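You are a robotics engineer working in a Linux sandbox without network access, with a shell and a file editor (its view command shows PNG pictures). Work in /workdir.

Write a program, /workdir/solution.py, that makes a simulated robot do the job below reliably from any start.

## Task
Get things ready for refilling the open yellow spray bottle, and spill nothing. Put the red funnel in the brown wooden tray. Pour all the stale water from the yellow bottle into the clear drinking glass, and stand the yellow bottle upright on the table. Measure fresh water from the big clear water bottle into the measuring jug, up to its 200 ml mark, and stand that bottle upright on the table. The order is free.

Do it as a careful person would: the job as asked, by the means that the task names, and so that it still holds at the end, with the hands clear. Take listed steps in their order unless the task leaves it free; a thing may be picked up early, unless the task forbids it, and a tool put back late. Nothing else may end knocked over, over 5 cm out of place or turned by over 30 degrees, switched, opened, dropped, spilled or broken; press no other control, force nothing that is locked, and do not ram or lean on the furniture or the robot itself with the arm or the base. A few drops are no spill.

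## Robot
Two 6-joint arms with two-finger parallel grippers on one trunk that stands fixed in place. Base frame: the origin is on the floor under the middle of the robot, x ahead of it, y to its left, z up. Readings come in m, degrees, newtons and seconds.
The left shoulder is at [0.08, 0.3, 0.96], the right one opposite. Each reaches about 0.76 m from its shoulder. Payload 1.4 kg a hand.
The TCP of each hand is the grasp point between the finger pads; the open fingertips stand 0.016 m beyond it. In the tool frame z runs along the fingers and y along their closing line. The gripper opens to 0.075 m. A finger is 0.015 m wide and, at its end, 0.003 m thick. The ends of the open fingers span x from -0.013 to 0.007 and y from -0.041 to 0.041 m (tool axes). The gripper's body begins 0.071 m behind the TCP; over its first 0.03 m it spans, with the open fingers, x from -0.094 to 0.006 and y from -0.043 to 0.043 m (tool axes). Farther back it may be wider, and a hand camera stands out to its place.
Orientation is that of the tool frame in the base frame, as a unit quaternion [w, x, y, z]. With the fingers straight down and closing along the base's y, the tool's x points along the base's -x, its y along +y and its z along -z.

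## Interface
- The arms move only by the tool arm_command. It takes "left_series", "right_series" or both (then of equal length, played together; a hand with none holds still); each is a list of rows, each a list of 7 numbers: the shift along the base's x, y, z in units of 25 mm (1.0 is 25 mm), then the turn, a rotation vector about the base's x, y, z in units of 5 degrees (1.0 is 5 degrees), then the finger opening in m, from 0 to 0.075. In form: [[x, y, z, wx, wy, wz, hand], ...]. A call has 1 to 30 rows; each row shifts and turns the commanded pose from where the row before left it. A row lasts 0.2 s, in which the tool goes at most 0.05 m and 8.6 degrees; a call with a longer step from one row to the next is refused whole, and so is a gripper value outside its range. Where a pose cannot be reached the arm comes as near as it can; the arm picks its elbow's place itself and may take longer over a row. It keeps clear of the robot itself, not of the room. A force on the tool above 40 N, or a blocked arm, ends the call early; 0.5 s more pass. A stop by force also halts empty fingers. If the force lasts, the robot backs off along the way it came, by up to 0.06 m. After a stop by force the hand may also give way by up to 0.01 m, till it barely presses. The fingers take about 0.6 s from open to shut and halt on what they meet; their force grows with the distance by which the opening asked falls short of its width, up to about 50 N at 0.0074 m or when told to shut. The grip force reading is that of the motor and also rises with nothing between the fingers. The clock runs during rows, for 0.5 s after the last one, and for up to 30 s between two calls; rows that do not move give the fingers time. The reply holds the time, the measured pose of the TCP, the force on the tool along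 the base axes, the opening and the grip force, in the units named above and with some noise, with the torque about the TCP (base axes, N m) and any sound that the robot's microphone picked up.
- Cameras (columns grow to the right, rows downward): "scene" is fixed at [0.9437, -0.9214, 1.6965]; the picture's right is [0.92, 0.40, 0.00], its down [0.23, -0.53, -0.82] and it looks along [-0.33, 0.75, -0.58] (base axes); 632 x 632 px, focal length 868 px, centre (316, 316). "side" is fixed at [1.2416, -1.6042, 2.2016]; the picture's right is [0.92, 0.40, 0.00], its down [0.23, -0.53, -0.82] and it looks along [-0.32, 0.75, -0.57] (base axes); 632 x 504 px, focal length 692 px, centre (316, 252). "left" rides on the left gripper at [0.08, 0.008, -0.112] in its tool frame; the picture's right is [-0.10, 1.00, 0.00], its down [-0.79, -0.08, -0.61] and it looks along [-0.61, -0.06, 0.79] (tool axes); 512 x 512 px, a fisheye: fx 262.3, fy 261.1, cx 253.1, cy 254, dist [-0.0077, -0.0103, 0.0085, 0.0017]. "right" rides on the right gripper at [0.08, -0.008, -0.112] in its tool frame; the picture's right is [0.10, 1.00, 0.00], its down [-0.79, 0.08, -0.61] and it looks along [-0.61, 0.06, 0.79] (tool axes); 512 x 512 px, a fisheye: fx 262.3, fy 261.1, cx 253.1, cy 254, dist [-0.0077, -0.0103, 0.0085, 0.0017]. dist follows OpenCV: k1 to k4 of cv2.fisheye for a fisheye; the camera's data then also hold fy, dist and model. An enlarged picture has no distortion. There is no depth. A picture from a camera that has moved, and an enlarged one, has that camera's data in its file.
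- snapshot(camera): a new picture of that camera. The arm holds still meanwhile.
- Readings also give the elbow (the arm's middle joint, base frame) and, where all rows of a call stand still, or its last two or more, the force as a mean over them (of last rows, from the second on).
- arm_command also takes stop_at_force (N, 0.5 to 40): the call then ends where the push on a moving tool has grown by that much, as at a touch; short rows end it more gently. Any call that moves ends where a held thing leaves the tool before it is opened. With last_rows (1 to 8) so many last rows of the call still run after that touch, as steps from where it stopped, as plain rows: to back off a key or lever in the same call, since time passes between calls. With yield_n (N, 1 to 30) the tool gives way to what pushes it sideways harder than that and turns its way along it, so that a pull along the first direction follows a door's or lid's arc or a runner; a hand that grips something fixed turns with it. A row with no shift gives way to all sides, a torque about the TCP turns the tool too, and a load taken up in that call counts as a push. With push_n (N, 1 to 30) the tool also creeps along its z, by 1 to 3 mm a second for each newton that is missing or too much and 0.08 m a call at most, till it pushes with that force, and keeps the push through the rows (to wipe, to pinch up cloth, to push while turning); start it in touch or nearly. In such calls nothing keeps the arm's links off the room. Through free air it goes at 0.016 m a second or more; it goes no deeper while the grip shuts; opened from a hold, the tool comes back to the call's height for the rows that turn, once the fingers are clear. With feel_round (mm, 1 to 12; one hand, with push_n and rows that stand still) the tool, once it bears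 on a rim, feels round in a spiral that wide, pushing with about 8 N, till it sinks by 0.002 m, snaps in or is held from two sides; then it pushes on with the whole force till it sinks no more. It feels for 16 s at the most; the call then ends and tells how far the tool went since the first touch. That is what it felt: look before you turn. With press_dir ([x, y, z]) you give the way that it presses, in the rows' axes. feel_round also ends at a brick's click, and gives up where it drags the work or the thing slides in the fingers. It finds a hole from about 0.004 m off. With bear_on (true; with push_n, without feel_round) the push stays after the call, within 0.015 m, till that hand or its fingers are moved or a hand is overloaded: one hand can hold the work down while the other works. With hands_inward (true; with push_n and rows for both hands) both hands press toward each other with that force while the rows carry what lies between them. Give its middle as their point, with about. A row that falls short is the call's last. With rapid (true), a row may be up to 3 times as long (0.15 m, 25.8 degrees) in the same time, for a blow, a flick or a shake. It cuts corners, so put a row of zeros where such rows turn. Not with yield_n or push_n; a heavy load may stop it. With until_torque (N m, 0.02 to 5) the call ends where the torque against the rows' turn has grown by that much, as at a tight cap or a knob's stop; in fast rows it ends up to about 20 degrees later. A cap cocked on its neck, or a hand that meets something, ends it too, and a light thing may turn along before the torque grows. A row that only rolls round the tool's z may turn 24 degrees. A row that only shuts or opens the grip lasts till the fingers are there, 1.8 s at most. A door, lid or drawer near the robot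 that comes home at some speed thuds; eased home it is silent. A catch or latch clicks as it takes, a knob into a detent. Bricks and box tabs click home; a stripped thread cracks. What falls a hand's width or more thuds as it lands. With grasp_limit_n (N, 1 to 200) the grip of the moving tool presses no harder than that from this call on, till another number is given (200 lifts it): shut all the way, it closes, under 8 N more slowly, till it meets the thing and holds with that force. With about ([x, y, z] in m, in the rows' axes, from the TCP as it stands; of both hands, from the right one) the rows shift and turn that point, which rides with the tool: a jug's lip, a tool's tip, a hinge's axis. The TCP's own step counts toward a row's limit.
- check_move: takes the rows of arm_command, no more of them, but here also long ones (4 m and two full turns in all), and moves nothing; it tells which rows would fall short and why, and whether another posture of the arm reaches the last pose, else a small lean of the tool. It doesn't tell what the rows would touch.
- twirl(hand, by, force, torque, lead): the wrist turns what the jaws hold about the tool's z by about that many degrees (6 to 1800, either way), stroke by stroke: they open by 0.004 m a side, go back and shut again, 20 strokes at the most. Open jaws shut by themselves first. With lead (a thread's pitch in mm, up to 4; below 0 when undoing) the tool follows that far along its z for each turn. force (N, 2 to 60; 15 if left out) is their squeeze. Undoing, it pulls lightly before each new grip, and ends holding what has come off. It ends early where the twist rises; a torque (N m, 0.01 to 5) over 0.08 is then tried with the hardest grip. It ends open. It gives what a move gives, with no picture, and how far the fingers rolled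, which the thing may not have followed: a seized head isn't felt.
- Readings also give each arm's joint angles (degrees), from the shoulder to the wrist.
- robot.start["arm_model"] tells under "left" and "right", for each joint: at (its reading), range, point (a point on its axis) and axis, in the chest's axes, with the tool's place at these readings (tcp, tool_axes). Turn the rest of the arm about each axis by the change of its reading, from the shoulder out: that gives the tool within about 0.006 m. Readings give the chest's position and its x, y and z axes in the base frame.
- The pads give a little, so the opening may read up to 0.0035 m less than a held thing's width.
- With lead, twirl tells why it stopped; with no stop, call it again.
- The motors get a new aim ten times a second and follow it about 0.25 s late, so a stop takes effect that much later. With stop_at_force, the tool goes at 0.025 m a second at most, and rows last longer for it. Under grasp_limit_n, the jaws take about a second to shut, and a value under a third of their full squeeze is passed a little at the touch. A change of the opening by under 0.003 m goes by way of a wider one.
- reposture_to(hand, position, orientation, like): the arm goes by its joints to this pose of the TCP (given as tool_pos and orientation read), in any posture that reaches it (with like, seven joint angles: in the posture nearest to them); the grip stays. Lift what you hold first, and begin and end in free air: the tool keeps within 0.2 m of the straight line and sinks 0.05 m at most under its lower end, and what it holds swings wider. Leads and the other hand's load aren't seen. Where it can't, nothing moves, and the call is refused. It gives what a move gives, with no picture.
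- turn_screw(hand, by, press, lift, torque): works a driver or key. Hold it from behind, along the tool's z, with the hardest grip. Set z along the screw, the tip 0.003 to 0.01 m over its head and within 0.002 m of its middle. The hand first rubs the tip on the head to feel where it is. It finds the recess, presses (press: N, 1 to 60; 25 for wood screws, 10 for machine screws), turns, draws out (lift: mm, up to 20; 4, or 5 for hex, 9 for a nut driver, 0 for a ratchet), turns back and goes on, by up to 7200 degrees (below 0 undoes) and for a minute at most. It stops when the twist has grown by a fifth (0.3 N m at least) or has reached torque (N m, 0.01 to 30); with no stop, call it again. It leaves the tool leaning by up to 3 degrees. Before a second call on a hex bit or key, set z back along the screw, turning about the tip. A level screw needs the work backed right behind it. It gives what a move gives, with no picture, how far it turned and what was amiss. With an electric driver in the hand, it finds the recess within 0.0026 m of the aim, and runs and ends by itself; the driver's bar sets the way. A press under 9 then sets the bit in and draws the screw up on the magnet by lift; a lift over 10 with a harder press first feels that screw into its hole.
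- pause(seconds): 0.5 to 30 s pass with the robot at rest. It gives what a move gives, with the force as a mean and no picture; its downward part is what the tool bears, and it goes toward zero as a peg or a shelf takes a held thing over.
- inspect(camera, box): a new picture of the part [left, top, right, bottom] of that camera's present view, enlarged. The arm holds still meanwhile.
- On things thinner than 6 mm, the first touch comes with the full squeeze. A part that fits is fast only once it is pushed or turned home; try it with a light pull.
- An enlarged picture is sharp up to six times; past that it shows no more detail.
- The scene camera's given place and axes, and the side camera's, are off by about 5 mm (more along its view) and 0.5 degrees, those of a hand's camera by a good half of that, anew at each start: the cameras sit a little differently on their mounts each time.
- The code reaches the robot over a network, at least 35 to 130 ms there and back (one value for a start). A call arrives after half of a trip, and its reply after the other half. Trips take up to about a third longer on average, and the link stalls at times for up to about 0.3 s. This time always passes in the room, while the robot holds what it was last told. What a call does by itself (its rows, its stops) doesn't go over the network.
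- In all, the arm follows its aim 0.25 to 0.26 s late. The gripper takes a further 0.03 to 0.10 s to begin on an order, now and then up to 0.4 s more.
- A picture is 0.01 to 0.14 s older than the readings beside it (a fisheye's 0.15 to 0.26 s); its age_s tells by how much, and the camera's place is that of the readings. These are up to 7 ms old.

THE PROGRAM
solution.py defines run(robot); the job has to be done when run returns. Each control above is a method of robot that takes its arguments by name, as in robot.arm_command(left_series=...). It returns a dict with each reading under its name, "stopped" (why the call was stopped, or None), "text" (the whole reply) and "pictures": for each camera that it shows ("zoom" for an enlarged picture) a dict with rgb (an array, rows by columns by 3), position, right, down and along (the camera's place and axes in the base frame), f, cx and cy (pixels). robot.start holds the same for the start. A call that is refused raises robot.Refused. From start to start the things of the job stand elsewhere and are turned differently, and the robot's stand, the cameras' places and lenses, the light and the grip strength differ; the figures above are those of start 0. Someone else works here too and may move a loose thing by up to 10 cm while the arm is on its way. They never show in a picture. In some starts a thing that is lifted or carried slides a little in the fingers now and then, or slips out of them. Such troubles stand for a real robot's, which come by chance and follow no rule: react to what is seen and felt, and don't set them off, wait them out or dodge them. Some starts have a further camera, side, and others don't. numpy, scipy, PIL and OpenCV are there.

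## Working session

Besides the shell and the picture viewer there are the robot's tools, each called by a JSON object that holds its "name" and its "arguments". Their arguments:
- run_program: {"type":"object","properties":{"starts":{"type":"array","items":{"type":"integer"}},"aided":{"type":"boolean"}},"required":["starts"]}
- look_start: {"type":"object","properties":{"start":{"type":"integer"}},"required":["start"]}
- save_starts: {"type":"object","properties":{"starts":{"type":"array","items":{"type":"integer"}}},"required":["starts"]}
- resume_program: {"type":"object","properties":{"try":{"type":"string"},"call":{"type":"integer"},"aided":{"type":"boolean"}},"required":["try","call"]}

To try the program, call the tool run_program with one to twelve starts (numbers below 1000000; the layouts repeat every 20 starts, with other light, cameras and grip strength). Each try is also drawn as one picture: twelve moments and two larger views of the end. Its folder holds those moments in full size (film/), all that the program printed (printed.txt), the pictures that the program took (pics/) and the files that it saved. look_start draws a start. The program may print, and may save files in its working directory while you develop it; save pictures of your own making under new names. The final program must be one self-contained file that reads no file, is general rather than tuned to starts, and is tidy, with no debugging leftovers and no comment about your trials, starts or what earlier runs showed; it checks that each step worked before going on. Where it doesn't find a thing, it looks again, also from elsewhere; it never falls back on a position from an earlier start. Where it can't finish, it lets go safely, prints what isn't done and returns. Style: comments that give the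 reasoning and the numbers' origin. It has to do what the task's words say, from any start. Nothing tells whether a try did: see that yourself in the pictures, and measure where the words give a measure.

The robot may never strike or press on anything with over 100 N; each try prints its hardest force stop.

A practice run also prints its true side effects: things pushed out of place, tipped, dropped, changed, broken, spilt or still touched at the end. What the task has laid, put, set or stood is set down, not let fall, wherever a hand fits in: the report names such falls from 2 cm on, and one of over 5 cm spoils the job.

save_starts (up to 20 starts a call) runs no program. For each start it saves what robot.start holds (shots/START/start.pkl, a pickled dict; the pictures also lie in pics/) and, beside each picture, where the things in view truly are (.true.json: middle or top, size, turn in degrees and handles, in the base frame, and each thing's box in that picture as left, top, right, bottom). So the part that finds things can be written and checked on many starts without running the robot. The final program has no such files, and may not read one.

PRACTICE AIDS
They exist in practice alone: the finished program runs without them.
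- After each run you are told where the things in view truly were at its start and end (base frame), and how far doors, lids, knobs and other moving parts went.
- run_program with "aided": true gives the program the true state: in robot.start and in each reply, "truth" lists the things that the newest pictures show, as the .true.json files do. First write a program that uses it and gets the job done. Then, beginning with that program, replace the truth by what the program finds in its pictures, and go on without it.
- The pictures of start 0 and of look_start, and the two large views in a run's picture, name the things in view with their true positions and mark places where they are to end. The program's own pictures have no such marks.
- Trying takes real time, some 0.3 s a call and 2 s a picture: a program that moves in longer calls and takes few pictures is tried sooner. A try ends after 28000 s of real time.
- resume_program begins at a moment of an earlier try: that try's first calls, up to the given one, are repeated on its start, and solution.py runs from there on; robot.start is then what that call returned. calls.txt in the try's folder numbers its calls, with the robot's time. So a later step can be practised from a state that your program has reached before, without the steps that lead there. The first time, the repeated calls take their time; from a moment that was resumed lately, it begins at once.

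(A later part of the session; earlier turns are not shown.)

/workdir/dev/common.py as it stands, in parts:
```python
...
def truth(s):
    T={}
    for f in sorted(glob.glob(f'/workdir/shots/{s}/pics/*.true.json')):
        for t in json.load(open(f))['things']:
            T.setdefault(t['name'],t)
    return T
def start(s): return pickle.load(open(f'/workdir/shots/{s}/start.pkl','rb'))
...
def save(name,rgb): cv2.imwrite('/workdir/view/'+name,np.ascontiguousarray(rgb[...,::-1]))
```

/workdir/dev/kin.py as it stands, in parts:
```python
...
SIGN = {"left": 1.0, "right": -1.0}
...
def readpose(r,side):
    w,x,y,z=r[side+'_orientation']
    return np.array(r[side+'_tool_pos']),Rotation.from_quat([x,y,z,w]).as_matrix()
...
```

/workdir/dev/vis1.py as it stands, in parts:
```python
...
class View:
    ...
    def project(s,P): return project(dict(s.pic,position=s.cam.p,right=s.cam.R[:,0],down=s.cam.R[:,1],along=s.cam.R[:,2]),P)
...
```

```bash
cd /workdir/dev; cat common.py vis1.py; cat fake.py
```

```text
import json, pickle, glob, os, numpy as np, cv2
def truth(s):
    T={}
    for f in sorted(glob.glob(f'/workdir/shots/{s}/pics/*.true.json')):
        for t in json.load(open(f))['things']:
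            T.setdefault(t['name'],t)
    return T
def start(s): return pickle.load(open(f'/workdir/shots/{s}/start.pkl','rb'))
def grid(ims,n):
    h=max(i.shape[0] for i in ims); w=max(i.shape[1] for i in ims)
    r=(len(ims)+n-1)//n
    o=np.zeros((r*h,n*w,3),np.uint8)
    for k,i in enumerate(ims):
        o[k//n*h:k//n*h+i.shape[0],k%n*w:k%n*w+i.shape[1]]=i
    return o
def save(name,rgb): cv2.imwrite('/workdir/view/'+name,np.ascontiguousarray(rgb[...,::-1]))
from kin import *
from vis0 import Lathe,Hull,ring,plane_normal,crop,rectify
class Body:
    def __init__(s,p,R=np.eye(3)): s.p,s.R=np.array(p,float),np.array(R,float)
    def move(s,d): s.p=s.p+d[:3]; s.R=turn(d[3:])@s.R
    def copy(s):
        import copy; return copy.copy(s)
def box(x,y,z): return [(a,b,c) for a in x for b in y for c in z]
SH={'funnel':Lathe([(0,40),(2,39),(4,36.8),(10,35),(16,32),(22,28),(28,22.3),(33,16.2),(37,10.7),(41,7.3),(50,6),(63.5,4.6)]),
'yellow':Lathe([(0,29),(3,34.5),(8,38.5),(16,40.3),(28,39.8),(45,37.8),(70,33.5),(100,27.3),(118,23),(128,19.5),(134,15),(138,12.3),(154,12.3)]),
'glass':Lathe([(0,35),(92,39.5)],[(91,38.3)]),'jug':Lathe([(0,49.7),(145,60)],[(144,58.8)]),
'bottle':Lathe([(0,25),(4,31),(12,36.3),(25,39),(135,39),(155,38.2),(170,36.8),(180,34.9),(190,33.7),(200,34.4),(212,36.1),(228,37.8),(245,37.4),(260,34.2),(275,27.5),(286,20.4),(294,14),(316,12.5)]),
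'tray':Hull(box((-.158,.158),(-.107,.107),[0])+box((-.159,.159),(-.11,.11),[.046])+box((-.16,.16),(-.045,.045),[.062])),
'beam':Hull(box((-.0776,.1625),(-.432,.432),(.794,.857)))}
TINT={'funnel':(0,0,2.5),'yellow':(0,2.5,-2.5),'glass':(0,-5,0),'jug':(0,-5,0),'bottle':(0,-5,0),'tray':(0,0,5),'beam':(-2,0,0)}
class Thing(Body):
    def __init__(s,name,p,R=np.eye(3)): super().__init__(p,R); s.name=name; s.shape=SH[name]; s.tint=np.array(TINT[name],np.float32)
    def contour(s,eye,gap=0.005):
        e=(eye-s.p)@s.R; P,N,K=s.shape.outline(e,gap)
        for z,r in getattr(s.shape,'rims',()):
            p,n=ring(z,r,e,gap); P,N,K=np.vstack([P,p]),np.vstack([N,n]),np.append(K,np.ones(len(p),int))
        return s.p+P@s.R.T,N@s.R.T,K
def camera_of(pic):
    u,_,vt=np.linalg.svd(np.array([pic['right'],pic['down'],pic['along']]).T); return Body(pic['position'],u@vt)
WEIGHT=np.array([1,2.0,1.5],np.float32)
class View:
    def __init__(s,pic,cam=None,hide=None):
        s.pic=pic; s.cam=cam or camera_of(pic); s.hide=hide; s.fish=pic.get('model')=='fisheye'
        c=np.log(cv2.GaussianBlur(pic['rgb'].astype(np.float32),(0,0),0.8)+12)
        s.F=np.dstack([c.mean(2),(c[...,0]+c[...,1])/2-c[...,2],c[...,0]-c[...,1]]); s.maps={}
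    @property
    def eye(s): return s.cam.p
    def project(s,P): return project(dict(s.pic,position=s.cam.p,right=s.cam.R[:,0],down=s.cam.R[:,1],along=s.cam.R[:,2]),P)
    def sample(s,P,F=None):
        u=s.project(P).astype(np.float32); return cv2.remap(s.F if F is None else F,u[...,0],u[...,1],cv2.INTER_LINEAR,borderMode=cv2.BORDER_REPLICATE)
    def sees(s,P):
        u=s.project(P); H,W=s.F.shape[:2]; d=unit(P-s.eye)
        ok=(u>3).all(-1)&(u[...,0]<W-4)&(u[...,1]<H-4)&(d@s.cam.R[:,2]>0.47)
        if s.hide is not None:
            C,r=s.hide; C=C-s.eye; t=np.clip(d@C.T,0,np.linalg.norm(P-s.eye,axis=-1)[...,None])
            ok&=((C*C).sum(-1)-2*t*(d@C.T)+t*t>r*r).all(-1)
        return ok
    def pixel(s,P):
        d=P-s.eye; n=np.linalg.norm(d,axis=-1)
        return n/s.pic['f']*(1 if s.fish else np.abs(d@s.cam.R[:,2]/n)**1.5)
    def peaks(s,thing,reach,gap=0.005):
        """for each contour point the three best edge offsets along its normal and their strengths"""
        P,N,K=thing.contour(s.eye,gap); k=s.sees(P); P,N,K=P[k],N[k],K[k]
        if len(P)<6: return None
        px=np.maximum(s.pixel(P),0.0004); px0=np.median(px); n=int(min(reach/px0,40))+4
        off=np.arange(-n,n+1)*px[:,None]
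        F=s.sample(P[:,None]+off[...,None]*N[:,None])
        G=np.zeros_like(F); G[:,1:-1]=F[:,:-2]-F[:,2:]
        edge=np.linalg.norm(G*WEIGHT,axis=-1)+np.clip(G@thing.tint,-.3,.6)*0.4
        w=int(np.clip(round(0.002/px0),2,4)); L=F@np.array([1,-.7,0],np.float32)
        ridge=np.zeros_like(L); ridge[:,w:-w]=L[:,w:-w]-np.maximum(L[:,:-2*w],L[:,2*w:])*.5-(L[:,:-2*w]+L[:,2*w:])*.25
        A=np.maximum(np.where(K[:,None]==1,2*ridge,edge),0)
        top=np.zeros(A.shape,bool); top[:,1:-1]=(A[:,1:-1]>A[:,:-2])&(A[:,1:-1]>=A[:,2:])
        idx=np.argsort(-(A*top),1)[:,:6]; idx=np.clip(idx,1,2*n-1); rows=np.arange(len(P))[:,None]
        a,b,c=A[rows,idx-1],A[rows,idx],A[rows,idx+1]
        S=(idx-n+np.clip((a-c)/(2*(a-2*b+c)-1e-9),-.5,.5))*px[:,None]
        b=b*top[rows,idx]
        return P,N,K,px,S,b*b/(b*b+0.12**2)
    def fitness(s,thing):
        o=s.peaks(thing,0.003)
        if o is None: return 0.,0
        P,N,K,px,S,A=o; tol=np.hypot(px,0.001)[:,None]
        return (A*np.exp(-.5*(S/tol)**2)).max(1).mean(),len(P)
    def edge_maps(s,blur):
        if blur not in s.maps:
            F=cv2.GaussianBlur(s.F,(0,0),max(.3,blur*.3))*WEIGHT; k=max(1,blur*.5)
            gx,gy=cv2.Sobel(F,-1,1,0,scale=k/4),cv2.Sobel(F,-1,0,1,scale=k/4)
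            xx,yy,xy=(gx*gx).sum(2),(gy*gy).sum(2),(gx*gy).sum(2); M=[]
            for a in np.arange(8)*np.pi/8:
                e=np.maximum((xx-yy)*np.float32(np.cos(2*a))+2*xy*np.float32(np.sin(2*a))-0.3*(xx+yy),0); e=e/(e+0.1**2)
                r=int(round(blur*.7)); e=cv2.dilate(e,cv2.getStructuringElement(cv2.MORPH_ELLIPSE,(2*r+1,)*2))
                M.append(cv2.GaussianBlur(e,(0,0),max(.5,blur*.5)))
            s.maps[blur]=np.array(M),cv2.GaussianBlur(s.F,(0,0),max(.5,blur*.5))
        return s.maps[blur]
    def match(s,thing,P,N,K,tol):
        """P, N: (candidates, points, 3); evidence for each point, 0 where unseen"""
        px=float(np.median(s.pixel(P[len(P)//2]))); M,F=s.edge_maps(int(np.clip(round(tol/px),1,12)))
        u=s.project(P); t=s.project(P+np.cross(N,unit(P-s.eye))*0.001)-u
        n=s.project(P+N*(0.003+tol))-u
        b=np.round((np.arctan2(t[...,1],t[...,0])+np.pi/2)*8/np.pi).astype(int)%8
        H,W=F.shape[:2]
        def at(v): return np.clip(v[...,1]+.5,0,H-1).astype(int),np.clip(v[...,0]+.5,0,W-1).astype(int)
        C=F@thing.tint; e=M[(b,)+at(u)]; col=np.clip(C[at(u-n)]-C[at(u+n)],-.5,1)
        return np.where(K==1,e,.5*(e+col)),s.sees(P)
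def fit(pairs,slack,reach,anchor=None):
    bodies=list(slack); col={id(b):6*i for i,b in enumerate(bodies)}
    sig=np.concatenate([slack[b] for b in bodies]); free=sig>0; total=np.zeros(len(sig)) if anchor is None else anchor
    for reach in (reach,max(reach/2,.002),max(reach/4,.002)):
        J=[];px=[];S=[];A=[]
        for v,t in pairs:
            o=v.peaks(t,reach*1.5)
            if o is None: continue
            P,N=o[:2]; j=np.zeros((len(P),len(sig)))
            for b,g in ((t,1),(v.cam,-1)):
                if id(b) in col: j[:,col[id(b)]:col[id(b)]+6]=g*np.hstack([N,np.cross(P-b.p,N)])
            J.append(j[:,free]); px.append(o[3]); S.append(o[4]); A.append(o[5])
        if not J: return None
        J,px,S,A=np.vstack(J),np.concatenate(px),np.vstack(S),np.vstack(A); d=np.zeros(free.sum())
        for s in np.geomspace(reach*.6,max(reach*.12,.0004),7):
            tol=np.hypot(s,px*.8); w=A*np.exp(-.5*((S-(J@d)[:,None])/tol[:,None])**2); sw=w.sum(1)+1e-9
            W=sw/(sw+.2)/(2*tol)**2; H=J.T@(J*W[:,None])+np.diag(sig[free]**-2)
            d=np.linalg.solve(H,J.T@(W*(w*S).sum(1)/sw)-total[free]/sig[free]**2)
        step=np.zeros(len(sig)); step[free]=d; total=total+step
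        for b in bodies: b.move(step[col[id(b)]:][:6])
    return total
def aim(view,things,span,rolls=(0,),tol=None):
    """coarse search for the camera's pointing error"""
    cs=[(t,)+t.contour(view.eye,.01) for t in things]; cs=[(t,P[k],N[k],K[k]) for t,P,N,K in cs for k in [view.sees(P)] if k.sum()>5]
    step=span/12; g=np.arange(-12,13)*step
    rv=np.array([(a,b,c) for a in g for b in g for c in rolls]); Rs=turn(rv@view.cam.R.T); sc=0; n=0
    for t,P,N,K in cs:
        e,ok=view.match(t,view.eye+(P-view.eye)@Rs,N@Rs,K,step*.7*np.linalg.norm(P.mean(0)-view.eye))
        sc=sc+np.where(ok,e,.15).sum(1)/len(P)**.5; n+=len(P)**.5
    if not n: return 0
    sc=sc/n-.03*((rv/span)**2).sum(1); i=sc.argmax(); view.cam.R=Rs[i]@view.cam.R; return sc[i]
NAMES={'funnel':'funnel','yellow':'yellow spray bottle','glass':'tumbler','jug':'measuring jug','bottle':'big water bottle','tray':'tray'}
def true_things(T):
    o={}
    for k,n in NAMES.items():
        if n in T:
            t=T[n]; c=np.array(t.get('centre',t.get('top'))); R=about(2,np.radians(t['yaw']))
            z=t.get('foot_top_z',[.75])[0]
            o[k]=Thing(k,np.array([c[0],c[1],z])-R[:,0]*{'jug':.0135,'funnel':.0055}.get(k,0),R)
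    return o
def overlay(v,things,im=None,pr=None,r=1):
    im=v.pic['rgb'].copy() if im is None else im; pr=pr or v.project
    for t in things:
        P,N,K=t.contour(v.eye); k=v.sees(P)
        for u,kk in zip(pr(P[k]),K[k]):
            if np.abs(u).max()<5000: cv2.circle(im,tuple(u.round().astype(int)),r,(255,0,255) if kk else (0,255,0),-1)
    return im
def closeup(v,t,size=400,others=()):
    h=getattr(t.shape,'height',.3); im,pr=crop(v,t.p+t.R[:,2]*(h/2 if t.name!='tray' else 0),max(h*.62,.075),size); return overlay(v,[t,*others],im,pr,0 if size<350 else 1)
# dry run of solution.py on a kinematic stand-in (no pictures)
import sys,importlib.util,os; from common import *; from kin import *
class Fake:
    class Refused(Exception): pass
    def __init__(s,n):
        s.start=start(n); s.start['truth']=list(truth(n).values()); s.pose={h:readpose(s.start,h) for h in SIGN}; s.t=0; s.calls=0
    def reply(s):
        r=dict(s.start); r['time']=s.t
        for h in SIGN:
            p,R=s.pose[h]; x,y,z,w=Rotation.from_matrix(R).as_quat(); r[h+'_tool_pos']=list(p); r[h+'_orientation']=[w,x,y,z]
            q=np.degrees(ik(h,p,R)); g=-SIGN[h]; r[h+'_joint angles']=[g*q[0],q[1],0,q[2],q[3],90+g*q[4],g*q[5]]
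        return r
    def arm_command(s,**k):
        s.calls+=1
        for h in SIGN:
            for row in k.get(h+'_series',[]):
                p,R=s.pose[h]; assert np.linalg.norm(row[:3])<=2 and np.linalg.norm(row[3:6])*5<=8.6
                s.pose[h]=(p+np.array(row[:3])*.025,turn(np.radians(row[3:6])*5)@R); s.t+=.2
        return s.reply()
    def snapshot(s,camera): return s.reply()
    def inspect(s,camera,box): return {'pictures':{'zoom':s.start['pictures'][camera]}}
if __name__=='__main__':
    os.chdir('/tmp'); sp=importlib.util.spec_from_file_location('sol','/workdir/solution.py'); m=importlib.util.module_from_spec(sp); sp.loader.exec_module(m)
    f=Fake(int(sys.argv[1])); m.run(f); print(f.t,f.calls)
```

```bash
cd /workdir/dev; cat vis0.py; cat t4.py t5.py t6.py; cat e2.py; ls ../runs/*/ ; ls ../shots/0 ../shots/0/pics
```

```text
from kin import *
from scipy.spatial import ConvexHull
EDGE, RIDGE = 0, 1
def plane_normal(P,T,eye,out):
    N=unit(np.cross(T,P-eye)); return N*np.sign((N*out).sum(-1,keepdims=True)+1e-12)
class Lathe:
    def __init__(s,profile,rims=()):
        s.z,s.r=np.array(profile,float).T/1000; s.rims=np.array(rims,float).reshape(-1,2)/1000; s.height=s.z[-1]
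    def radius(s,z): return np.interp(z,s.z,s.r)
    def outline(s,eye,gap=0.005):
        D,az=np.hypot(eye[0],eye[1])+1e-9,np.arctan2(eye[1],eye[0])
        lean=np.arctan2(-np.diff(s.r),np.diff(s.z))
        L=np.concatenate([[0],np.cumsum(np.hypot(np.diff(s.r),np.diff(s.z)))])
        t=np.arange(gap/2,L[-1],gap); z,r=np.interp(t,L,s.z),np.interp(t,L,s.r); a=lean[np.searchsorted(L,t)-1]
        c=(r-np.tan(a)*(eye[2]-z))/D; k=np.abs(c)<1
        psi=np.arccos(c[k]); parts=[(z[k],r[k],g*psi,a[k]) for g in(1,-1)]
        ends=np.concatenate([[-np.pi/2],lean,[np.pi/2]])
        for zz,rr,a0,a1 in zip(s.z,s.r,ends[:-1],ends[1:]):
            if a1>a0:
                psi=np.linspace(-np.pi,np.pi,max(12,int(2*np.pi*rr/gap)),endpoint=False)
                a=np.arctan((rr-D*np.cos(psi))/(eye[2]-zz+1e-9)); k=(a>a0)&(a<a1)
                parts.append((np.full(k.sum(),zz),np.full(k.sum(),rr),psi[k],a[k]))
        z,r,psi,a=np.concatenate(parts,1); psi=psi+az
        P=np.stack([r*np.cos(psi),r*np.sin(psi),z],-1); N=np.stack([np.cos(a)*np.cos(psi),np.cos(a)*np.sin(psi),np.sin(a)],-1)
        zz=np.linspace(0,s.height,40); d=P-eye
        Q=eye[:2]+d[:,None,:2]*((zz-eye[2])/(d[:,2,None]+1e-9))[...,None]
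        k=(np.linalg.norm(Q,axis=-1)>s.radius(zz)-0.0005).all(1)
        return P[k],N[k],np.zeros(k.sum(),int)
def ring(z,r,eye,gap=0.005):
    psi=np.linspace(-np.pi,np.pi,max(12,int(2*np.pi*r/gap)),endpoint=False); e=np.stack([np.cos(psi),np.sin(psi),0*psi],-1)
    P=e*r+[0,0,z]; return P,plane_normal(P,np.cross(UP,e),eye,e)
class Hull:
    def __init__(s,V):
        s.V=np.array(V,float); s.h=ConvexHull(s.V)
    def outline(s,eye,gap=0.01):
        front=s.h.equations@np.append(eye,1)>0; P=[];N=[]
        for f in np.flatnonzero(front):
            for k in range(3):
                if not front[s.h.neighbors[f,k]]:
                    a,b=s.V[np.delete(s.h.simplices[f],k)]; n=int(np.linalg.norm(b-a)/gap)+1
                    p=a+(b-a)*((np.arange(n)+.5)/n)[:,None]; P.append(p); N.append(plane_normal(p,b-a,eye,p-s.V.mean(0)))
        P=np.vstack(P); return P,np.vstack(N),np.zeros(len(P),int)
class View:
    def __init__(s,pic):
        s.pic=pic; s.eye=np.array(pic['position'],float)
        u,_,vt=np.linalg.svd(np.array([pic['right'],pic['down'],pic['along']])); s.R=u@vt
        c=np.log(cv2.GaussianBlur(pic['rgb'].astype(np.float32),(0,0),0.7)+10)
        s.F=np.dstack([c.mean(2),(c[...,0]+c[...,1])/2-c[...,2],c[...,0]-c[...,1]])
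    def project(s,P):
        return project(dict(s.pic,position=s.eye,right=s.R[0],down=s.R[1],along=s.R[2]),P)
    def move(s,d): s.eye=s.eye+d[:3]; s.R=s.R@turn(d[3:]).T
    def sample(s,P):
        u=s.project(P).astype(np.float32); return cv2.remap(s.F,u[...,0],u[...,1],cv2.INTER_LINEAR,borderMode=cv2.BORDER_REPLICATE)
    def inside(s,P):
        u=s.project(P); H,W=s.F.shape[:2]; d=unit(P-s.eye)@s.R[2]
        return (u>3).all(-1)&(u[...,0]<W-4)&(u[...,1]<H-4)&(d>0.45)
    def pixel(s,P):
        d=P-s.eye; n=np.linalg.norm(d,axis=-1)
        return n/s.pic['f']*(1 if 'model' in s.pic else (d@s.R[2]/n)**1.5)
def rectify(v,p,half,zr,res=0.0004,R=np.eye(3)):
    e=R.T@(v.eye-p); side=unit(np.cross(UP,e)); 
    x=np.arange(-half,half,res); z=np.arange(zr[1],zr[0],-res)
    P=p+(x[None,:,None]*side+z[:,None,None]*UP)@R.T; u=v.project(P).astype(np.float32)
    return cv2.remap(v.pic['rgb'],u[...,0],u[...,1],cv2.INTER_CUBIC),side
def crop(v,P,half,size=500):
    """virtual upright camera looking at P; returns image and projector"""
    a=unit(P-v.eye); r=unit(np.cross(a,UP)); d=np.cross(a,r); f=size/2/half*np.linalg.norm(P-v.eye)
    g=(np.arange(size)-size/2)/f; X=v.eye+a+g[None,:,None]*r+g[:,None,None]*d; u=v.project(X).astype(np.float32)
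    c=dict(position=v.eye,right=r,down=d,along=a,f=f,cx=size/2,cy=size/2)
    return cv2.remap(v.pic['rgb'],u[...,0],u[...,1],cv2.INTER_CUBIC),lambda Q:project(c,Q)
SH={'funnel':Lathe([(0,40),(2,40),(4,38),(10,36.5),(20,31),(30,22),(38,11),(42,7.5),(63.5,5.2)]),
'yellow spray bottle':Lathe([(0,30),(5,36),(15,40),(30,41),(50,39),(80,33),(110,25.5),(130,19),(138,13),(140,12),(154,12)]),
'tumbler':Lathe([(0,35),(92,39)]),'measuring jug':Lathe([(0,47),(145,59)]),
'big water bottle':Lathe([(0,28),(10,36),(25,39),(130,39),(160,38),(190,32),(220,38),(240,39),(265,32),(285,18),(295,13),(316,12.8)])}
def foot(t): return np.array([*t['centre'][:2],TABLE])
from common import *; from vis1 import *; import vis1
exec(open('plan0.py').read())
np.set_printoptions(precision=1,suppress=True,linewidth=190)
def hide_for(r,own=None):
    C=[];R=[]
    for h in SIGN:
        c,rad=balls(h,joints(r,h),r[h+'_gripper_width'])
        if h==own: k=np.r_[12:24,28:len(rad)]; c,rad=c[k],rad[k]
        C.append(c);R.append(rad)
    return np.vstack(C),np.concatenate(R)
groups=[]
L=pickle.load(open('/workdir/runs/004_start19/out.pkl','rb')); T=true_things(truth(19))
for k in (0,7):
    v=View(L[k]['pic']); aim(v,list(T.values()),.03); groups.append(([v]+[View(L[k+j]['pic'],v.cam) for j in range(1,7)],T,None,None))
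O=pickle.load(open('/workdir/runs/002_start1/out.pkl','rb')); T1=true_things(truth(1))
for cam,k in (('scene',1),('side',6)):
    v=View(start(1)['pictures'][cam],hide=hide_for(start(1))); aim(v,list(T1.values()),.03); groups.append(([v]+[View(O[k+j]['pictures']['zoom'],v.cam,hide_for(O[0])) for j in range(5)],T1,None,None))
for k in range(14,len(L),2):
    e=L[k]; v=View(e['pic'],hide=hide_for(e['r'],e['cam'])); c0=v.cam.copy(); s=aim(v,list(T.values()),.12,rolls=(-.04,0,.04))
    groups.append(([v,View(L[k+1]['pic'],v.cam,v.hide)],T,e,c0))
def fitall(reach):
    for vs,T,e,c0 in groups: fit([(w,t) for w in vs for t in T.values()],{vs[0].cam:[.01]*3+[.03]*3},reach)
fitall(.012); fitall(.004)
def total(n,tol=.0008):
    s=0;m=0
    for vs,T,e,c0 in groups:
        for v in vs[1:] if e is None else vs:
            o=v.peaks(T[n],.003,.004)
            if o is not None:
                P,N,K,px,S,A=o; w=np.clip(.0006/px,0,1); s+=(w*(A*np.exp(-.5*(S/np.hypot(px*.7,tol)[:,None])**2)).max(1)).sum(); m+=w.sum()
    return s/m
def resid(n):
    Z=[];S_=[];W=[]
    for vs,T,e,c0 in groups:
        for v in vs[1:] if e is None else vs:
            o=v.peaks(T[n],.003,.002)
            if o is not None:
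                P,N,K,px,S,A=o; w=A*np.exp(-.5*(S/.002)**2); i=w.argmax(1); r=np.arange(len(i)); k=(K==0)&(np.abs(N[:,2])<.85)&(w.max(1)>.2)
                Z.append(P[k,2]-TABLE); S_.append((S[r,i]/np.hypot(N[:,0],N[:,1]))[k]); W.append((w.max(1)*np.clip(.0006/px,0,1))[k])
    return map(np.concatenate,(Z,S_,W))
ZS={'funnel':[0,2,4,10,16,22,28,33,37,41,50,63.5],'yellow':[0,3,8,16,28,45,70,100,118,128,135,139,154],'glass':[0,92],'jug':[0,145],'bottle':[0,4,12,25,60,100,135,155,170,180,190,200,212,228,245,260,275,286,293,316]}
for n,z in ZS.items(): SH[n].__init__([(a,SH[n].radius(a/1000)*1000) for a in z],SH[n].rims*1000)
SH['jug'].r[:]=[.0495,.0595]
for it in range(5):
    for n in ZS:
        sh=SH[n]; Z,S,W=resid(n); B=np.array([np.interp(Z,sh.z,e) for e in np.eye(len(sh.z))]).T
        d=np.linalg.solve(B.T@(B*W[:,None])+np.eye(len(sh.z))*1.,B.T@(W*S)); sh.r+=d
    fitall(.003)
for n in ZS: print(n,round(total(n),3),[(float(round(z*1000,1)),float(round(r*1000,1))) for z,r in zip(SH[n].z,SH[n].r)])
ims=[]
for vs,T,e,c0 in groups[4:]:
    v=vs[0]; h=e['cam']; p,R=readpose(e['r'],h); D=v.cam.R@c0.R.T; pt=v.cam.p+D@(p-c0.p); q=joints(e['r'],h)
    print(h,'q',np.degrees(q),'dTCP',(pt-p)*1000,'rot(tool)',np.degrees(R.T@rotvec(D)),'dq',np.degrees(ik(h,pt,D@R)-q))
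    n=[k for k in NAMES if NAMES[k]==e['tag']][0]; ims.append(closeup(vs[1],T[n],400))
save('a.png',grid([ims[i] for i in (0,2,3,4,8,9,10,13)],4))
pickle.dump([[(v.pic,v.cam.p,v.cam.R) for v in g[0]] for g in groups],open('groups.pkl','wb'))
from common import *; from vis1 import *
from scipy.optimize import minimize
np.set_printoptions(precision=4,suppress=True,linewidth=190)
G=pickle.load(open('groups.pkl','rb')); T=true_things(truth(19)); T1=true_things(truth(1))
V=[[View(pic,Body(p,R)) for pic,p,R in g] for g in G]
def sc(vs,t,tol):
    s=0
    for v in vs:
        o=v.peaks(t,.006,.004)
        if o is not None: P,N,K,px,S,A=o; s+=(A*np.exp(-.5*(S/np.hypot(px*.7,tol)[:,None])**2)).max(1).mean()
    return s
vs=[V[0][6],V[1][6],V[0][0],V[1][0]]+[V[i][0] for i in (4,5,6,7,10,11)]+[V[i][1] for i in (10,11)]
def f(p,tol):
    a0,b0,a1,b1,h,a2,b2=p
    T['tray'].shape=Hull(box((-a0,a0),(-b0,b0),[0])+box((-a1,a1),(-b1,b1),[h])+box((-a2,a2),(-b2,b2),[.062])); return -sc(vs,T['tray'],tol)
p=np.array([.155,.105,.159,.109,.045,.16,.05])
for tol in (.002,.001):
    r=minimize(f,p,args=(tol,),method='Nelder-Mead',options=dict(initial_simplex=p+np.vstack([np.zeros(7),np.eye(7)*.003]),xatol=2e-4,fatol=.002)); p=r.x; print(p,r.fun/len(vs))
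# beam on all start pictures, cameras calibrated on the true things
exec(open('plan0.py').read())
def hide_for(r):
    B=[balls(h,joints(r,h)) for h in SIGN]; return np.vstack([b[0] for b in B]),np.concatenate([b[1] for b in B])
SH['tray']=T['tray'].shape; SH['jug'].r[:]=[.0497,.06]
bv=[];err=[]
for s in range(20):
    S=start(s); Ts=true_things(truth(s))
    for c in ('scene','side'):
        v=View(S['pictures'][c],hide=hide_for(S)); c0=v.cam.copy(); aim(v,list(Ts.values()),.03); fit([(v,t) for t in Ts.values()],{v.cam:[.006]*3+[.01]*3},.005); bv.append(v)
        err.append(np.r_[(v.cam.p-c0.p)@c0.R*1000,np.degrees(rotvec(v.cam.R@c0.R.T)@c0.R)])
print('camera err rms',np.sqrt((np.array(err)**2).mean(0)),np.abs(err).max(0))
beam=Thing('beam',[0,0,0])
def f(p,tol):
    beam.shape=Hull(box(p[:2],(-p[2],p[2]),p[3:])); return -sc(bv,beam,tol)
p=np.array([-.08,.16,.43,.8,.86])
for tol in (.003,.0015):
    r=minimize(f,p,args=(tol,),method='Nelder-Mead',options=dict(initial_simplex=p+np.vstack([np.zeros(5),np.eye(5)*.004]),xatol=3e-4,fatol=.02)); p=r.x; print(p,r.fun/len(bv))
ims=[]
for g,n in ((13,'yellow'),(12,'yellow'),(17,'jug')):
    v=V[g][1]; t=T[n]
    if n=='yellow': v.cam.p=v.cam.p+[.004,0,0]; fit([(v,t)],{v.cam:[.02]*3+[.03]*3},.004)
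    im,side=rectify(v,t.p,.11 if n=='jug' else .05,(-.02,.165),.0002)
    for z in range(0,161,10): cv2.line(im,(0,int((165-z)*5)),(12 if z%50 else 30,int((165-z)*5)),(255,255,255),1)
    for x in range(0,im.shape[1],50): cv2.line(im,(x,0),(x,12),(255,255,255),1)
    pr=lambda P:(lambda X:np.stack([im.shape[1]/2+(X-t.p)@side*5000,(.165-X[:,2]+TABLE)*5000],-1))(v.eye+(P-v.eye)*(((t.p-v.eye)@np.cross(side,UP))/((P-v.eye)@np.cross(side,UP)))[:,None])
    ims.append(overlay(v,[t],im,pr))
save('a.png',np.hstack([ims[0],ims[2]]))
from common import *; from vis1 import *
np.set_printoptions(precision=1,suppress=True,linewidth=190)
G=pickle.load(open('groups.pkl','rb')); T=true_things(truth(19)); T1=true_things(truth(1))
V=[[View(pic,Body(p,R)) for pic,p,R in g] for g in G]
L=pickle.load(open('/workdir/runs/004_start19/out.pkl','rb'))
def show(v,t,half,zr,res=.0002):
    im,side=rectify(v,t.p,half,zr,res); k=.001/res
    for z in range(int(zr[0]*100)*10,int(zr[1]*1000),10): cv2.line(im,(0,int((zr[1]*1000-z)*k)),(12 if z%50 else 30,int((zr[1]*1000-z)*k)),(255,255,255),1)
    for x in np.arange(0,im.shape[1],10*k).astype(int): cv2.line(im,(x,0),(x,12),(255,255,255),1)
    n=np.cross(side,UP)
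    def pr(P):
        X=v.eye+(P-v.eye)*(((t.p-v.eye)@n)/((P-v.eye)@n))[:,None]; return np.stack([im.shape[1]/2+(X-t.p)@side/res,(zr[1]-X[:,2]+TABLE)/res],-1)
    return overlay(v,[t],im,pr)
ims=[]
for g in (12,13):
    best=None; v,w=V[g]; w.cam=v.cam; c0=camera_of(v.pic); p0,R0=v.cam.p.copy(),v.cam.R.copy()
    for dx in (0,.006,.012,.018):
      for dz in (0,-.003,.003):
        v.cam.p,v.cam.R=p0+[dx,0,dz],R0.copy()
        fit([(w,T['yellow']),(w,T['tray']),(v,T['tray'])],{v.cam:[.01]*3+[.03]*3},.004); f=w.fitness(T['yellow'])[0]+w.fitness(T['tray'])[0]
        if best is None or f>best[0]: best=(f,v.cam.p.copy(),v.cam.R.copy())
    f,v.cam.p,v.cam.R=best; print(f,(v.cam.p-c0.p)*1000,np.degrees(rotvec(v.cam.R@c0.R.T)))
    ims.append(show(w,T['yellow'],.05,(-.02,.165)))
v=View(L[3*0+35]['pic'],V[14][0].cam); ims.append(show(v,T['bottle'],.05,(.135,.32)))
save('a.png',np.hstack(ims))
def run(robot):
    np.set_printoptions(suppress=True,linewidth=200)
    d=Drive(robot); T=things(robot.start); W=World(T)
    lift(d)
    park={h:np.radians([50*SIGN[h],-25,115,35,0,0]) for h in SIGN}
    for h in SIGN: print(W.clear(h,park[h])); goto(d,W,h,park[h])
    for cam in ('scene','side'):
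        d.snap(cam,'park')
        for n,hh in (('funnel',.07),('yellow spray bottle',.10),('tumbler',.075),('big water bottle',.17),('measuring jug',.12),('tray',.22)):
            d.zoom(cam,np.array(T[n].get('centre',T[n].get('top'))),hh,n)
    for h,n,dist,el,pit,hh in (('right','big water bottle',(.3,.36),(-3,3),(-2,10),.2),('right','big water bottle',(.2,.22),(0,10),(10,25),.15),('right','funnel',(.2,.3),(5,20),(5,20),.08),('right','measuring jug',(.25,.35),(0,10),(5,20),.13),
                               ('left','yellow spray bottle',(.22,.3),(-3,6),(5,20),.11),('left','tumbler',(.18,.3),(0,15),(5,20),.08),('left','measuring jug',(.22,.3),(0,8),(5,20),.13)):
        o='left' if h=='right' else 'right'
        if np.abs(ik(o,*d.cmd[o])-park[o]).max()>.01: goto(d,W,o,park[o])
        W.other=balls(o,park[o])
        P=np.array(T[n]['centre'])+([0,0,.04] if dist[1]<.23 else 0)
        Q=views(W,h,P,dist,el,pitches=pit,roll=5,margin=.02); print(n,len(Q))
        for q in Q[:2]:
            if goto(d,W,h,q):
                d.err(h,n); d.snap(h,n); d.zoom(h,P,hh,n)
    dump()
../runs/002_start1/:
calls.txt
film
film.png
out.pkl
pics
printed.txt
solution.py

../runs/003_start1/:
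calls.txt
film
film.png
out.pkl
pics
printed.txt
solution.py

../runs/004_start19/:
calls.txt
film
film.png
out.pkl
pics
printed.txt
solution.py
../shots/0:
pics
start.pkl

../shots/0/pics:
000_left.json
000_left.png
000_left.true.json
000_right.json
000_right.png
000_right.true.json
000_scene.json
000_scene.png
000_scene.true.json
000_side.json
000_side.png
000_side.true.json
```

View /workdir/view/scenes0.png

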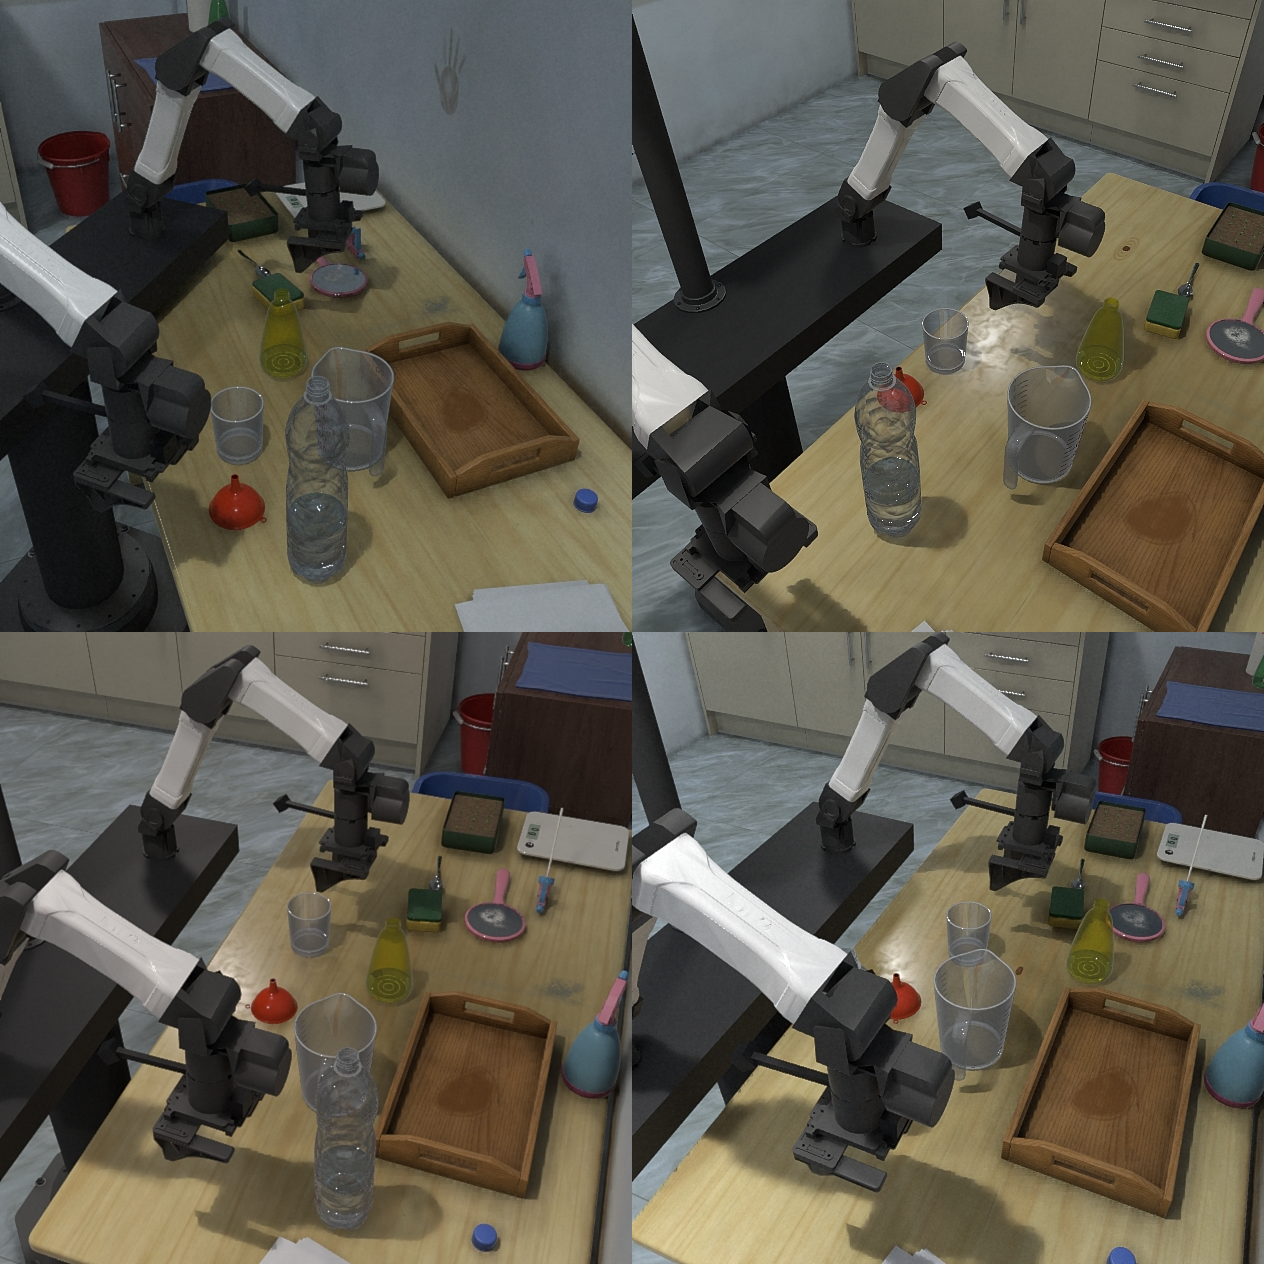

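View /workdir/view/c.png

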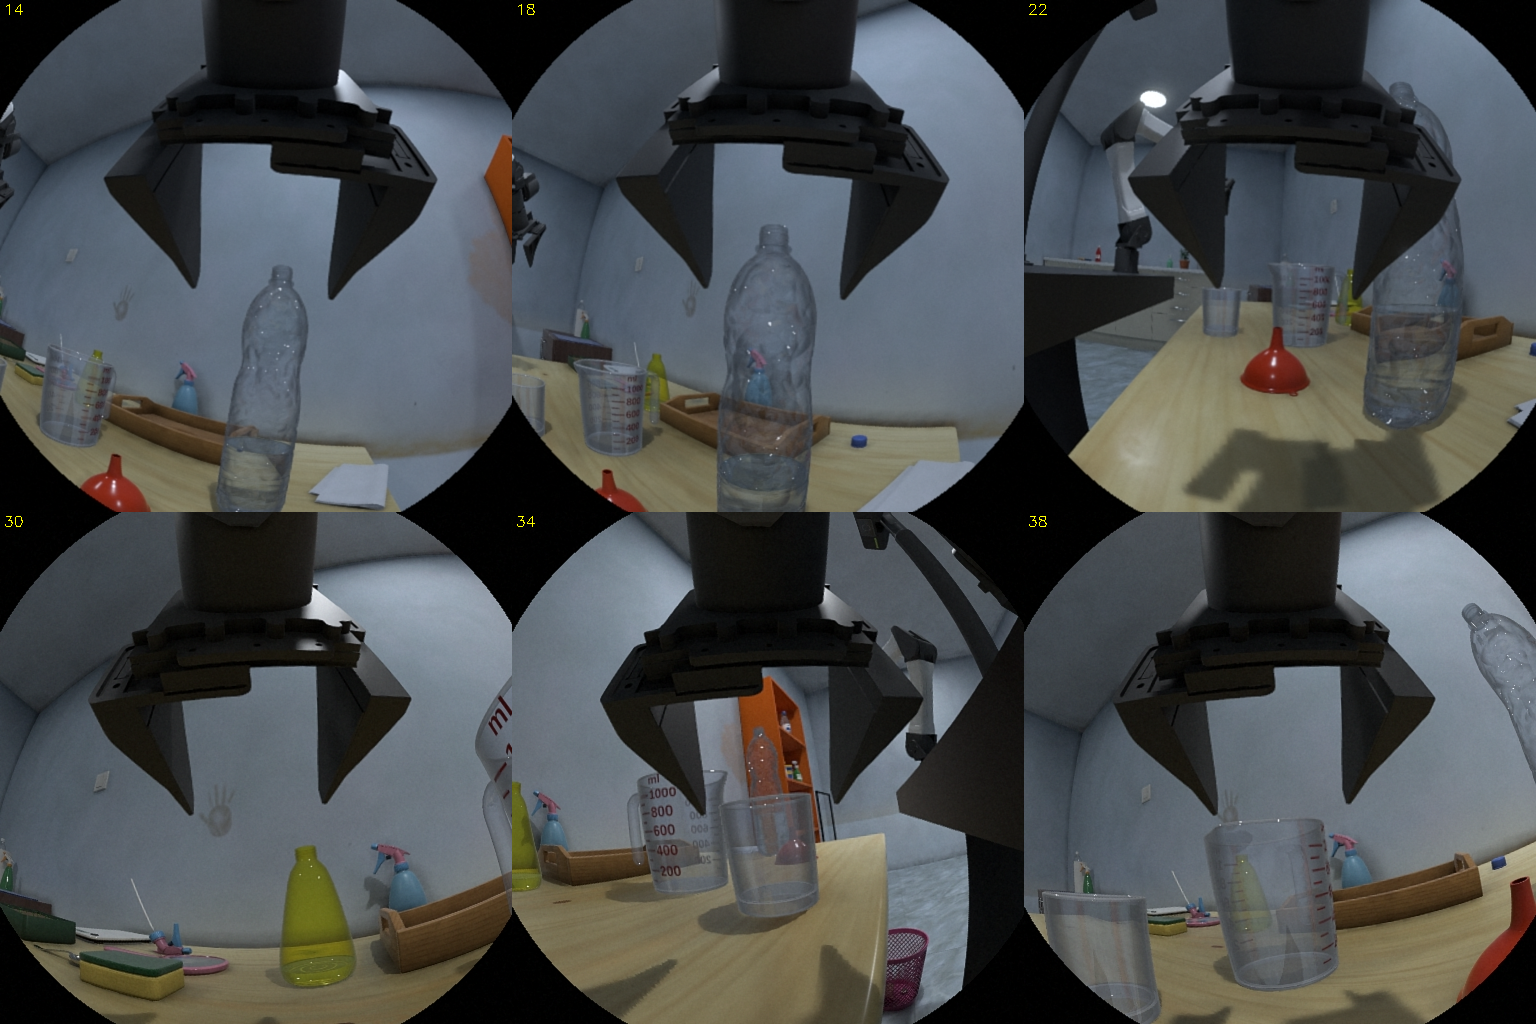

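```bash
cd /workdir/dev; python -c "
from common import *
import collections
D=collections.defaultdict(list)
for s in range(20):
    T=truth(s); t=T['tray']; a=np.radians(t['yaw']); e=np.array([[np.cos(a),np.sin(a)],[-np.sin(a),np.cos(a)]])
    for n,o in T.items():
        c=np.array(o.get('centre',o.get('top',[0,0,0]))); D[n].append((s,c,o.get('size'),e@(c[:2]-t['top'][:2])))
np.set_printoptions(precision=3,suppress=True)
for n,L in D.items():
    C=np.array([l[1] for l in L]); E=np.array([l[3] for l in L]); print(n,len(L),'min',C.min(0),'max',C.max(0),L[0][2],'rel tray',E.min(0),E.max(0))
for s in range(20):
    T=truth(s); print(s,*[n[:3]+str(np.round(T[n].get('centre',T[n].get('top'))[:2],2)) for n in ('funnel','tumbler','yellow spray bottle','big water bottle','measuring jug','tray') if n in T], round(T['tray']['yaw']), round(T['measuring jug']['yaw']))
"; grep -n -i -A3 "fall short" ../runs/00[23]*/printed.txt | cut -c1-600 | head -20
```

```text
funnel 20 min [ 0.22  -0.174  0.782] max [0.518 0.103 0.782] [0.091, 0.08, 0.064] rel tray [-0.081 -0.46 ] [ 0.171 -0.338]
tray 20 min [ 0.68  -0.06   0.759] max [0.78  0.368 0.759] [0.288, 0.188] rel tray [0. 0.] [0. 0.]
yellow spray bottle 20 min [0.395 0.148 0.827] max [0.656 0.442 0.827] [0.082, 0.082, 0.154] rel tray [-0.293 -0.292] [-0.125 -0.074]
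tumbler 20 min [ 0.226 -0.064  0.796] max [0.445 0.249 0.796] [0.08, 0.078, 0.092] rel tray [-0.259 -0.454] [-0.022 -0.306]
pine table 20 min [0.479 0.15  0.75 ] max [0.628 0.409 0.75 ] [1.26, 0.68] rel tray [-0.224 -0.152] [-0.21  -0.135]
big water bottle 20 min [ 0.318 -0.33   0.908] max [0.745 0.018 0.908] [0.078, 0.078, 0.316] rel tray [ 0.172 -0.362] [ 0.306 -0.121]
measuring jug 20 min [ 0.415 -0.085  0.822] max [0.611 0.213 0.822] [0.173, 0.12, 0.145] rel tray [-0.086 -0.265] [ 0.075 -0.196]
sponge 20 min [0.325 0.325 0.766] max [0.61  0.55  0.766] None rel tray [-0.424 -0.17 ] [-0.409 -0.146]
hand mirror 16 min [0.361 0.43  0.756] max [0.74  0.686 0.756] [0.235, 0.115, 0.012] rel tray [-0.5  -0.04] [-0.489 -0.014]
teaspoon 20 min [0.223 0.421 0.757] max [0.605 0.69  0.757] [0.14, 0.029, 0.014] rel tray [-0.564 -0.175] [-0.549 -0.146]
yellow sprayer nozzle 2 min [0.42  0.527 0.764] max [0.42  0.598 0.764] None rel tray [-0.486  0.04 ] [-0.485  0.04 ]
yellow sprayer trigger 2 min [0.404 0.543 0.787] max [0.404 0.614 0.787] None rel tray [-0.508  0.04 ] [-0.508  0.04 ]
spray head 2 min [0.358 0.59  0.823] max [0.358 0.66  0.823] [0.064, 0.032, 0.203] rel tray [-0.573  0.04 ] [-0.573  0.04 ]
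blue sprayer trigger 1 min [0.772 0.377 0.903] max [0.772 0.377 0.903] None rel tray [-0.13   0.182] [-0.13   0.182]
blue sprayer nozzle 1 min [0.769 0.381 0.935] max [0.769 0.381 0.935] None rel tray [-0.135  0.183] [-0.135  0.183]
wooden tray 4 min [0.73  0.09  0.781] max [0.78  0.368 0.781] [0.32, 0.22, 0.062] rel tray [0. 0.] [0. 0.]
paper towel 17 min [ 0.578 -0.433  0.751] max [ 0.686 -0.249  0.757] None rel tray [ 0.373 -0.106] [ 0.389 -0.094]
seed tray 1 min [0.113 0.651 0.772] max [0.113 0.651 0.772] [0.17, 0.115, 0.045] rel tray [-0.74  -0.139] [-0.74  -0.139]
kitchen scale tare button 1 min [0.236 0.71  0.769] max [0.236 0.71  0.769] None rel tray [-0.695 -0.011] [-0.695 -0.011]
bottle cap 3 min [ 0.75  -0.25   0.759] max [ 0.8   -0.2    0.759] [0.032, 0.032, 0.018] rel tray [0.24 0.07] [0.24 0.07]
0 fun[ 0.5  -0.17] tum[ 0.44 -0.06] yel[0.42 0.15] big[ 0.64 -0.22] mea[ 0.61 -0.  ] tra[0.74 0.16] -45 -45
1 fun[0.32 0.1 ] tum[0.33 0.21] yel[0.56 0.36] big[ 0.46 -0.09] mea[0.58 0.12] tra[0.78 0.14] -90 -90
2 fun[0.37 0.07] tum[0.38 0.25] yel[0.55 0.18] big[ 0.61 -0.27] mea[ 0.53 -0.08] tra[ 0.73 -0.01] -90 -81
3 fun[0.31 0.04] tum[0.37 0.21] yel[0.59 0.25] big[ 0.37 -0.18] mea[ 0.46 -0.01] tra[ 0.68 -0.01] -90 -82
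4 fun[0.28 0.09] tum[0.39 0.24] yel[0.63 0.32] big[ 0.47 -0.17] mea[0.52 0.03] tra[0.73 0.04] -90 -101
5 fun[ 0.35 -0.04] tum[0.39 0.17] yel[0.55 0.19] big[ 0.61 -0.26] mea[ 0.53 -0.04] tra[ 0.73 -0.01] -90 -90
6 fun[0.37 0.02] tum[0.33 0.2 ] yel[0.54 0.37] big[ 0.37 -0.14] mea[0.52 0.07] tra[0.73 0.09] -90 -78
7 fun[0.28 0.03] tum[0.31 0.22] yel[0.49 0.3 ] big[ 0.45 -0.2 ] mea[0.53 0.03] tra[0.73 0.04] -90 -93
8 fun[ 0.38 -0.02] tum[0.4  0.15] yel[0.53 0.21] big[ 0.49 -0.22] mea[0.52 0.02] tra[ 0.72 -0.02] -88 89
9 fun[ 0.52 -0.13] tum[ 0.43 -0.04] yel[0.44 0.24] big[ 0.74 -0.09] mea[0.61 0.07] tra[0.74 0.23] -45 -45
10 fun[ 0.29 -0.06] tum[0.28 0.19] yel[0.5  0.22] big[ 0.52 -0.11] mea[0.49 0.07] tra[0.73 0.09] -90 -15
11 fun[ 0.35 -0.13] tum[0.38 0.18] yel[0.44 0.33] big[ 0.4  -0.24] mea[0.53 0.02] tra[0.73 0.04] -90 -90
12 fun[ 0.32 -0.09] tum[0.23 0.17] yel[0.6  0.27] big[ 0.42 -0.27] mea[0.42 0.13] tra[0.68 0.04] -90 -20
13 fun[ 0.33 -0.16] tum[0.43 0.16] yel[0.56 0.22] big[ 0.45 -0.33] mea[ 0.54 -0.08] tra[ 0.78 -0.06] -90 83
14 fun[ 0.22 -0.12] tum[0.24 0.15] yel[0.42 0.21] big[ 0.37 -0.24] mea[ 0.44 -0.06] tra[ 0.68 -0.01] -90 -101
15 fun[ 0.33 -0.08] tum[0.3  0.15] yel[0.6 0.3] big[ 0.39 -0.23] mea[0.46 0.07] tra[0.68 0.04] -90 179
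16 fun[0.23 0.04] tum[0.28 0.2 ] yel[0.49 0.29] big[ 0.32 -0.13] mea[ 0.46 -0.  ] tra[0.68 0.04] -90 -109
17 fun[0.43 0.03] tum[0.34 0.16] yel[0.4  0.44] big[0.74 0.02] mea[0.58 0.21] tra[0.74 0.37] -45 -148
18 fun[0.31 0.02] tum[0.37 0.2 ] yel[0.5  0.19] big[ 0.41 -0.16] mea[0.47 0.04] tra[0.68 0.04] -90 91
19 fun[ 0.38 -0.05] tum[0.31 0.2 ] yel[0.66 0.33] big[ 0.47 -0.16] mea[0.47 0.15] tra[0.73 0.09] -90 9
../runs/002_start1/printed.txt:38:{'stopped': None, 'text': 'left hand would fall short: row 1, 2 (row 1: joint 4 at its end (1 is at the shoulder); short by 0.162 m and 0.0 degrees; no clear posture reaches the last pose from here)', 'left hand would fall short': 'row 1, 2 (row 1: joint 4 at its end (1 is at the shoulder); short by 0.162 m and 0.0 degrees; no clear posture reaches the last pose from here)', 'truth': [{'name': 'funnel', 'centre': [0.324, 0.103, 0.782], 'size': [0.091, 0.08, 0.064], 'yaw': 10.0, 'tilt': 0, 'foot_top_z': [0.75, 0.813]}, {'name': 'tray', 'top': [0.78, 0.14, 0.759
```

```bash
cd /workdir/dev; cat > f1.py <<'E'
from common import *; from kin import *
ims=[]
for h in SIGN:
    A=[]
    for s in range(20):
        S=start(s); c=S['pictures'][h]; A.append(c['rgb'].astype(np.float32))
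    p,R=readpose(S,h); print(h,(np.array(c['position'])-p)@R,np.array([c['right'],c['down'],c['along']])@R,c['f'],c['fy'],c['cx'],c['cy'],S[h+'_gripper_width'])
    M=np.median(A,0); M=(255*(M/255)**.55).astype(np.uint8)
    im=cv2.resize(M,None,fx=2,fy=2,interpolation=cv2.INTER_CUBIC)
    for g in (1,-1):
        for x in np.arange(-.1,.011,.01):
            for z in np.arange(-.08,.021,.01):
                u=project(c,p+R@[x,g*.0375,z])*2+.5
                cv2.circle(im,tuple(u.round().astype(int)),2 if abs(x)<1e-6 or abs(z)<1e-6 else 1,(255,0,0) if abs(x)<1e-6 else (0,255,0) if abs(z)<1e-6 else (255,255,0),-1)
    ims.append(im[330:1024,100:924][::-1,::-1])
save('a.png',np.vstack(ims))
print([ (round(start(s)['pictures']['left']['f'],1),round(start(s)['pictures']['left']['cx'],1)) for s in range(8)])
E
python f1.py
```

```text
left [ 0.07984276  0.0082606  -0.1102701 ] [[-0.09806996  0.99525621 -0.00111949]
 [-0.78749005 -0.07816547 -0.61136022]
 [-0.60843586 -0.05904486  0.79138054]] 262.3 261.1 253.1 254.0 0.075
right [ 0.07949216 -0.00796698 -0.11240949] [[ 9.78035556e-02  9.95116886e-01 -3.27552897e-04]
 [-7.86579683e-01  7.71109360e-02 -6.12771888e-01]
 [-6.09747641e-01  6.03420497e-02  7.90300874e-01]] 262.3 261.1 253.1 254.0 0.075
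[(262.3, 253.1), (262.3, 253.1), (262.3, 253.1), (262.3, 253.1), (262.3, 253.1), (262.3, 253.1), (262.3, 253.1), (262.3, 253.1)]
```

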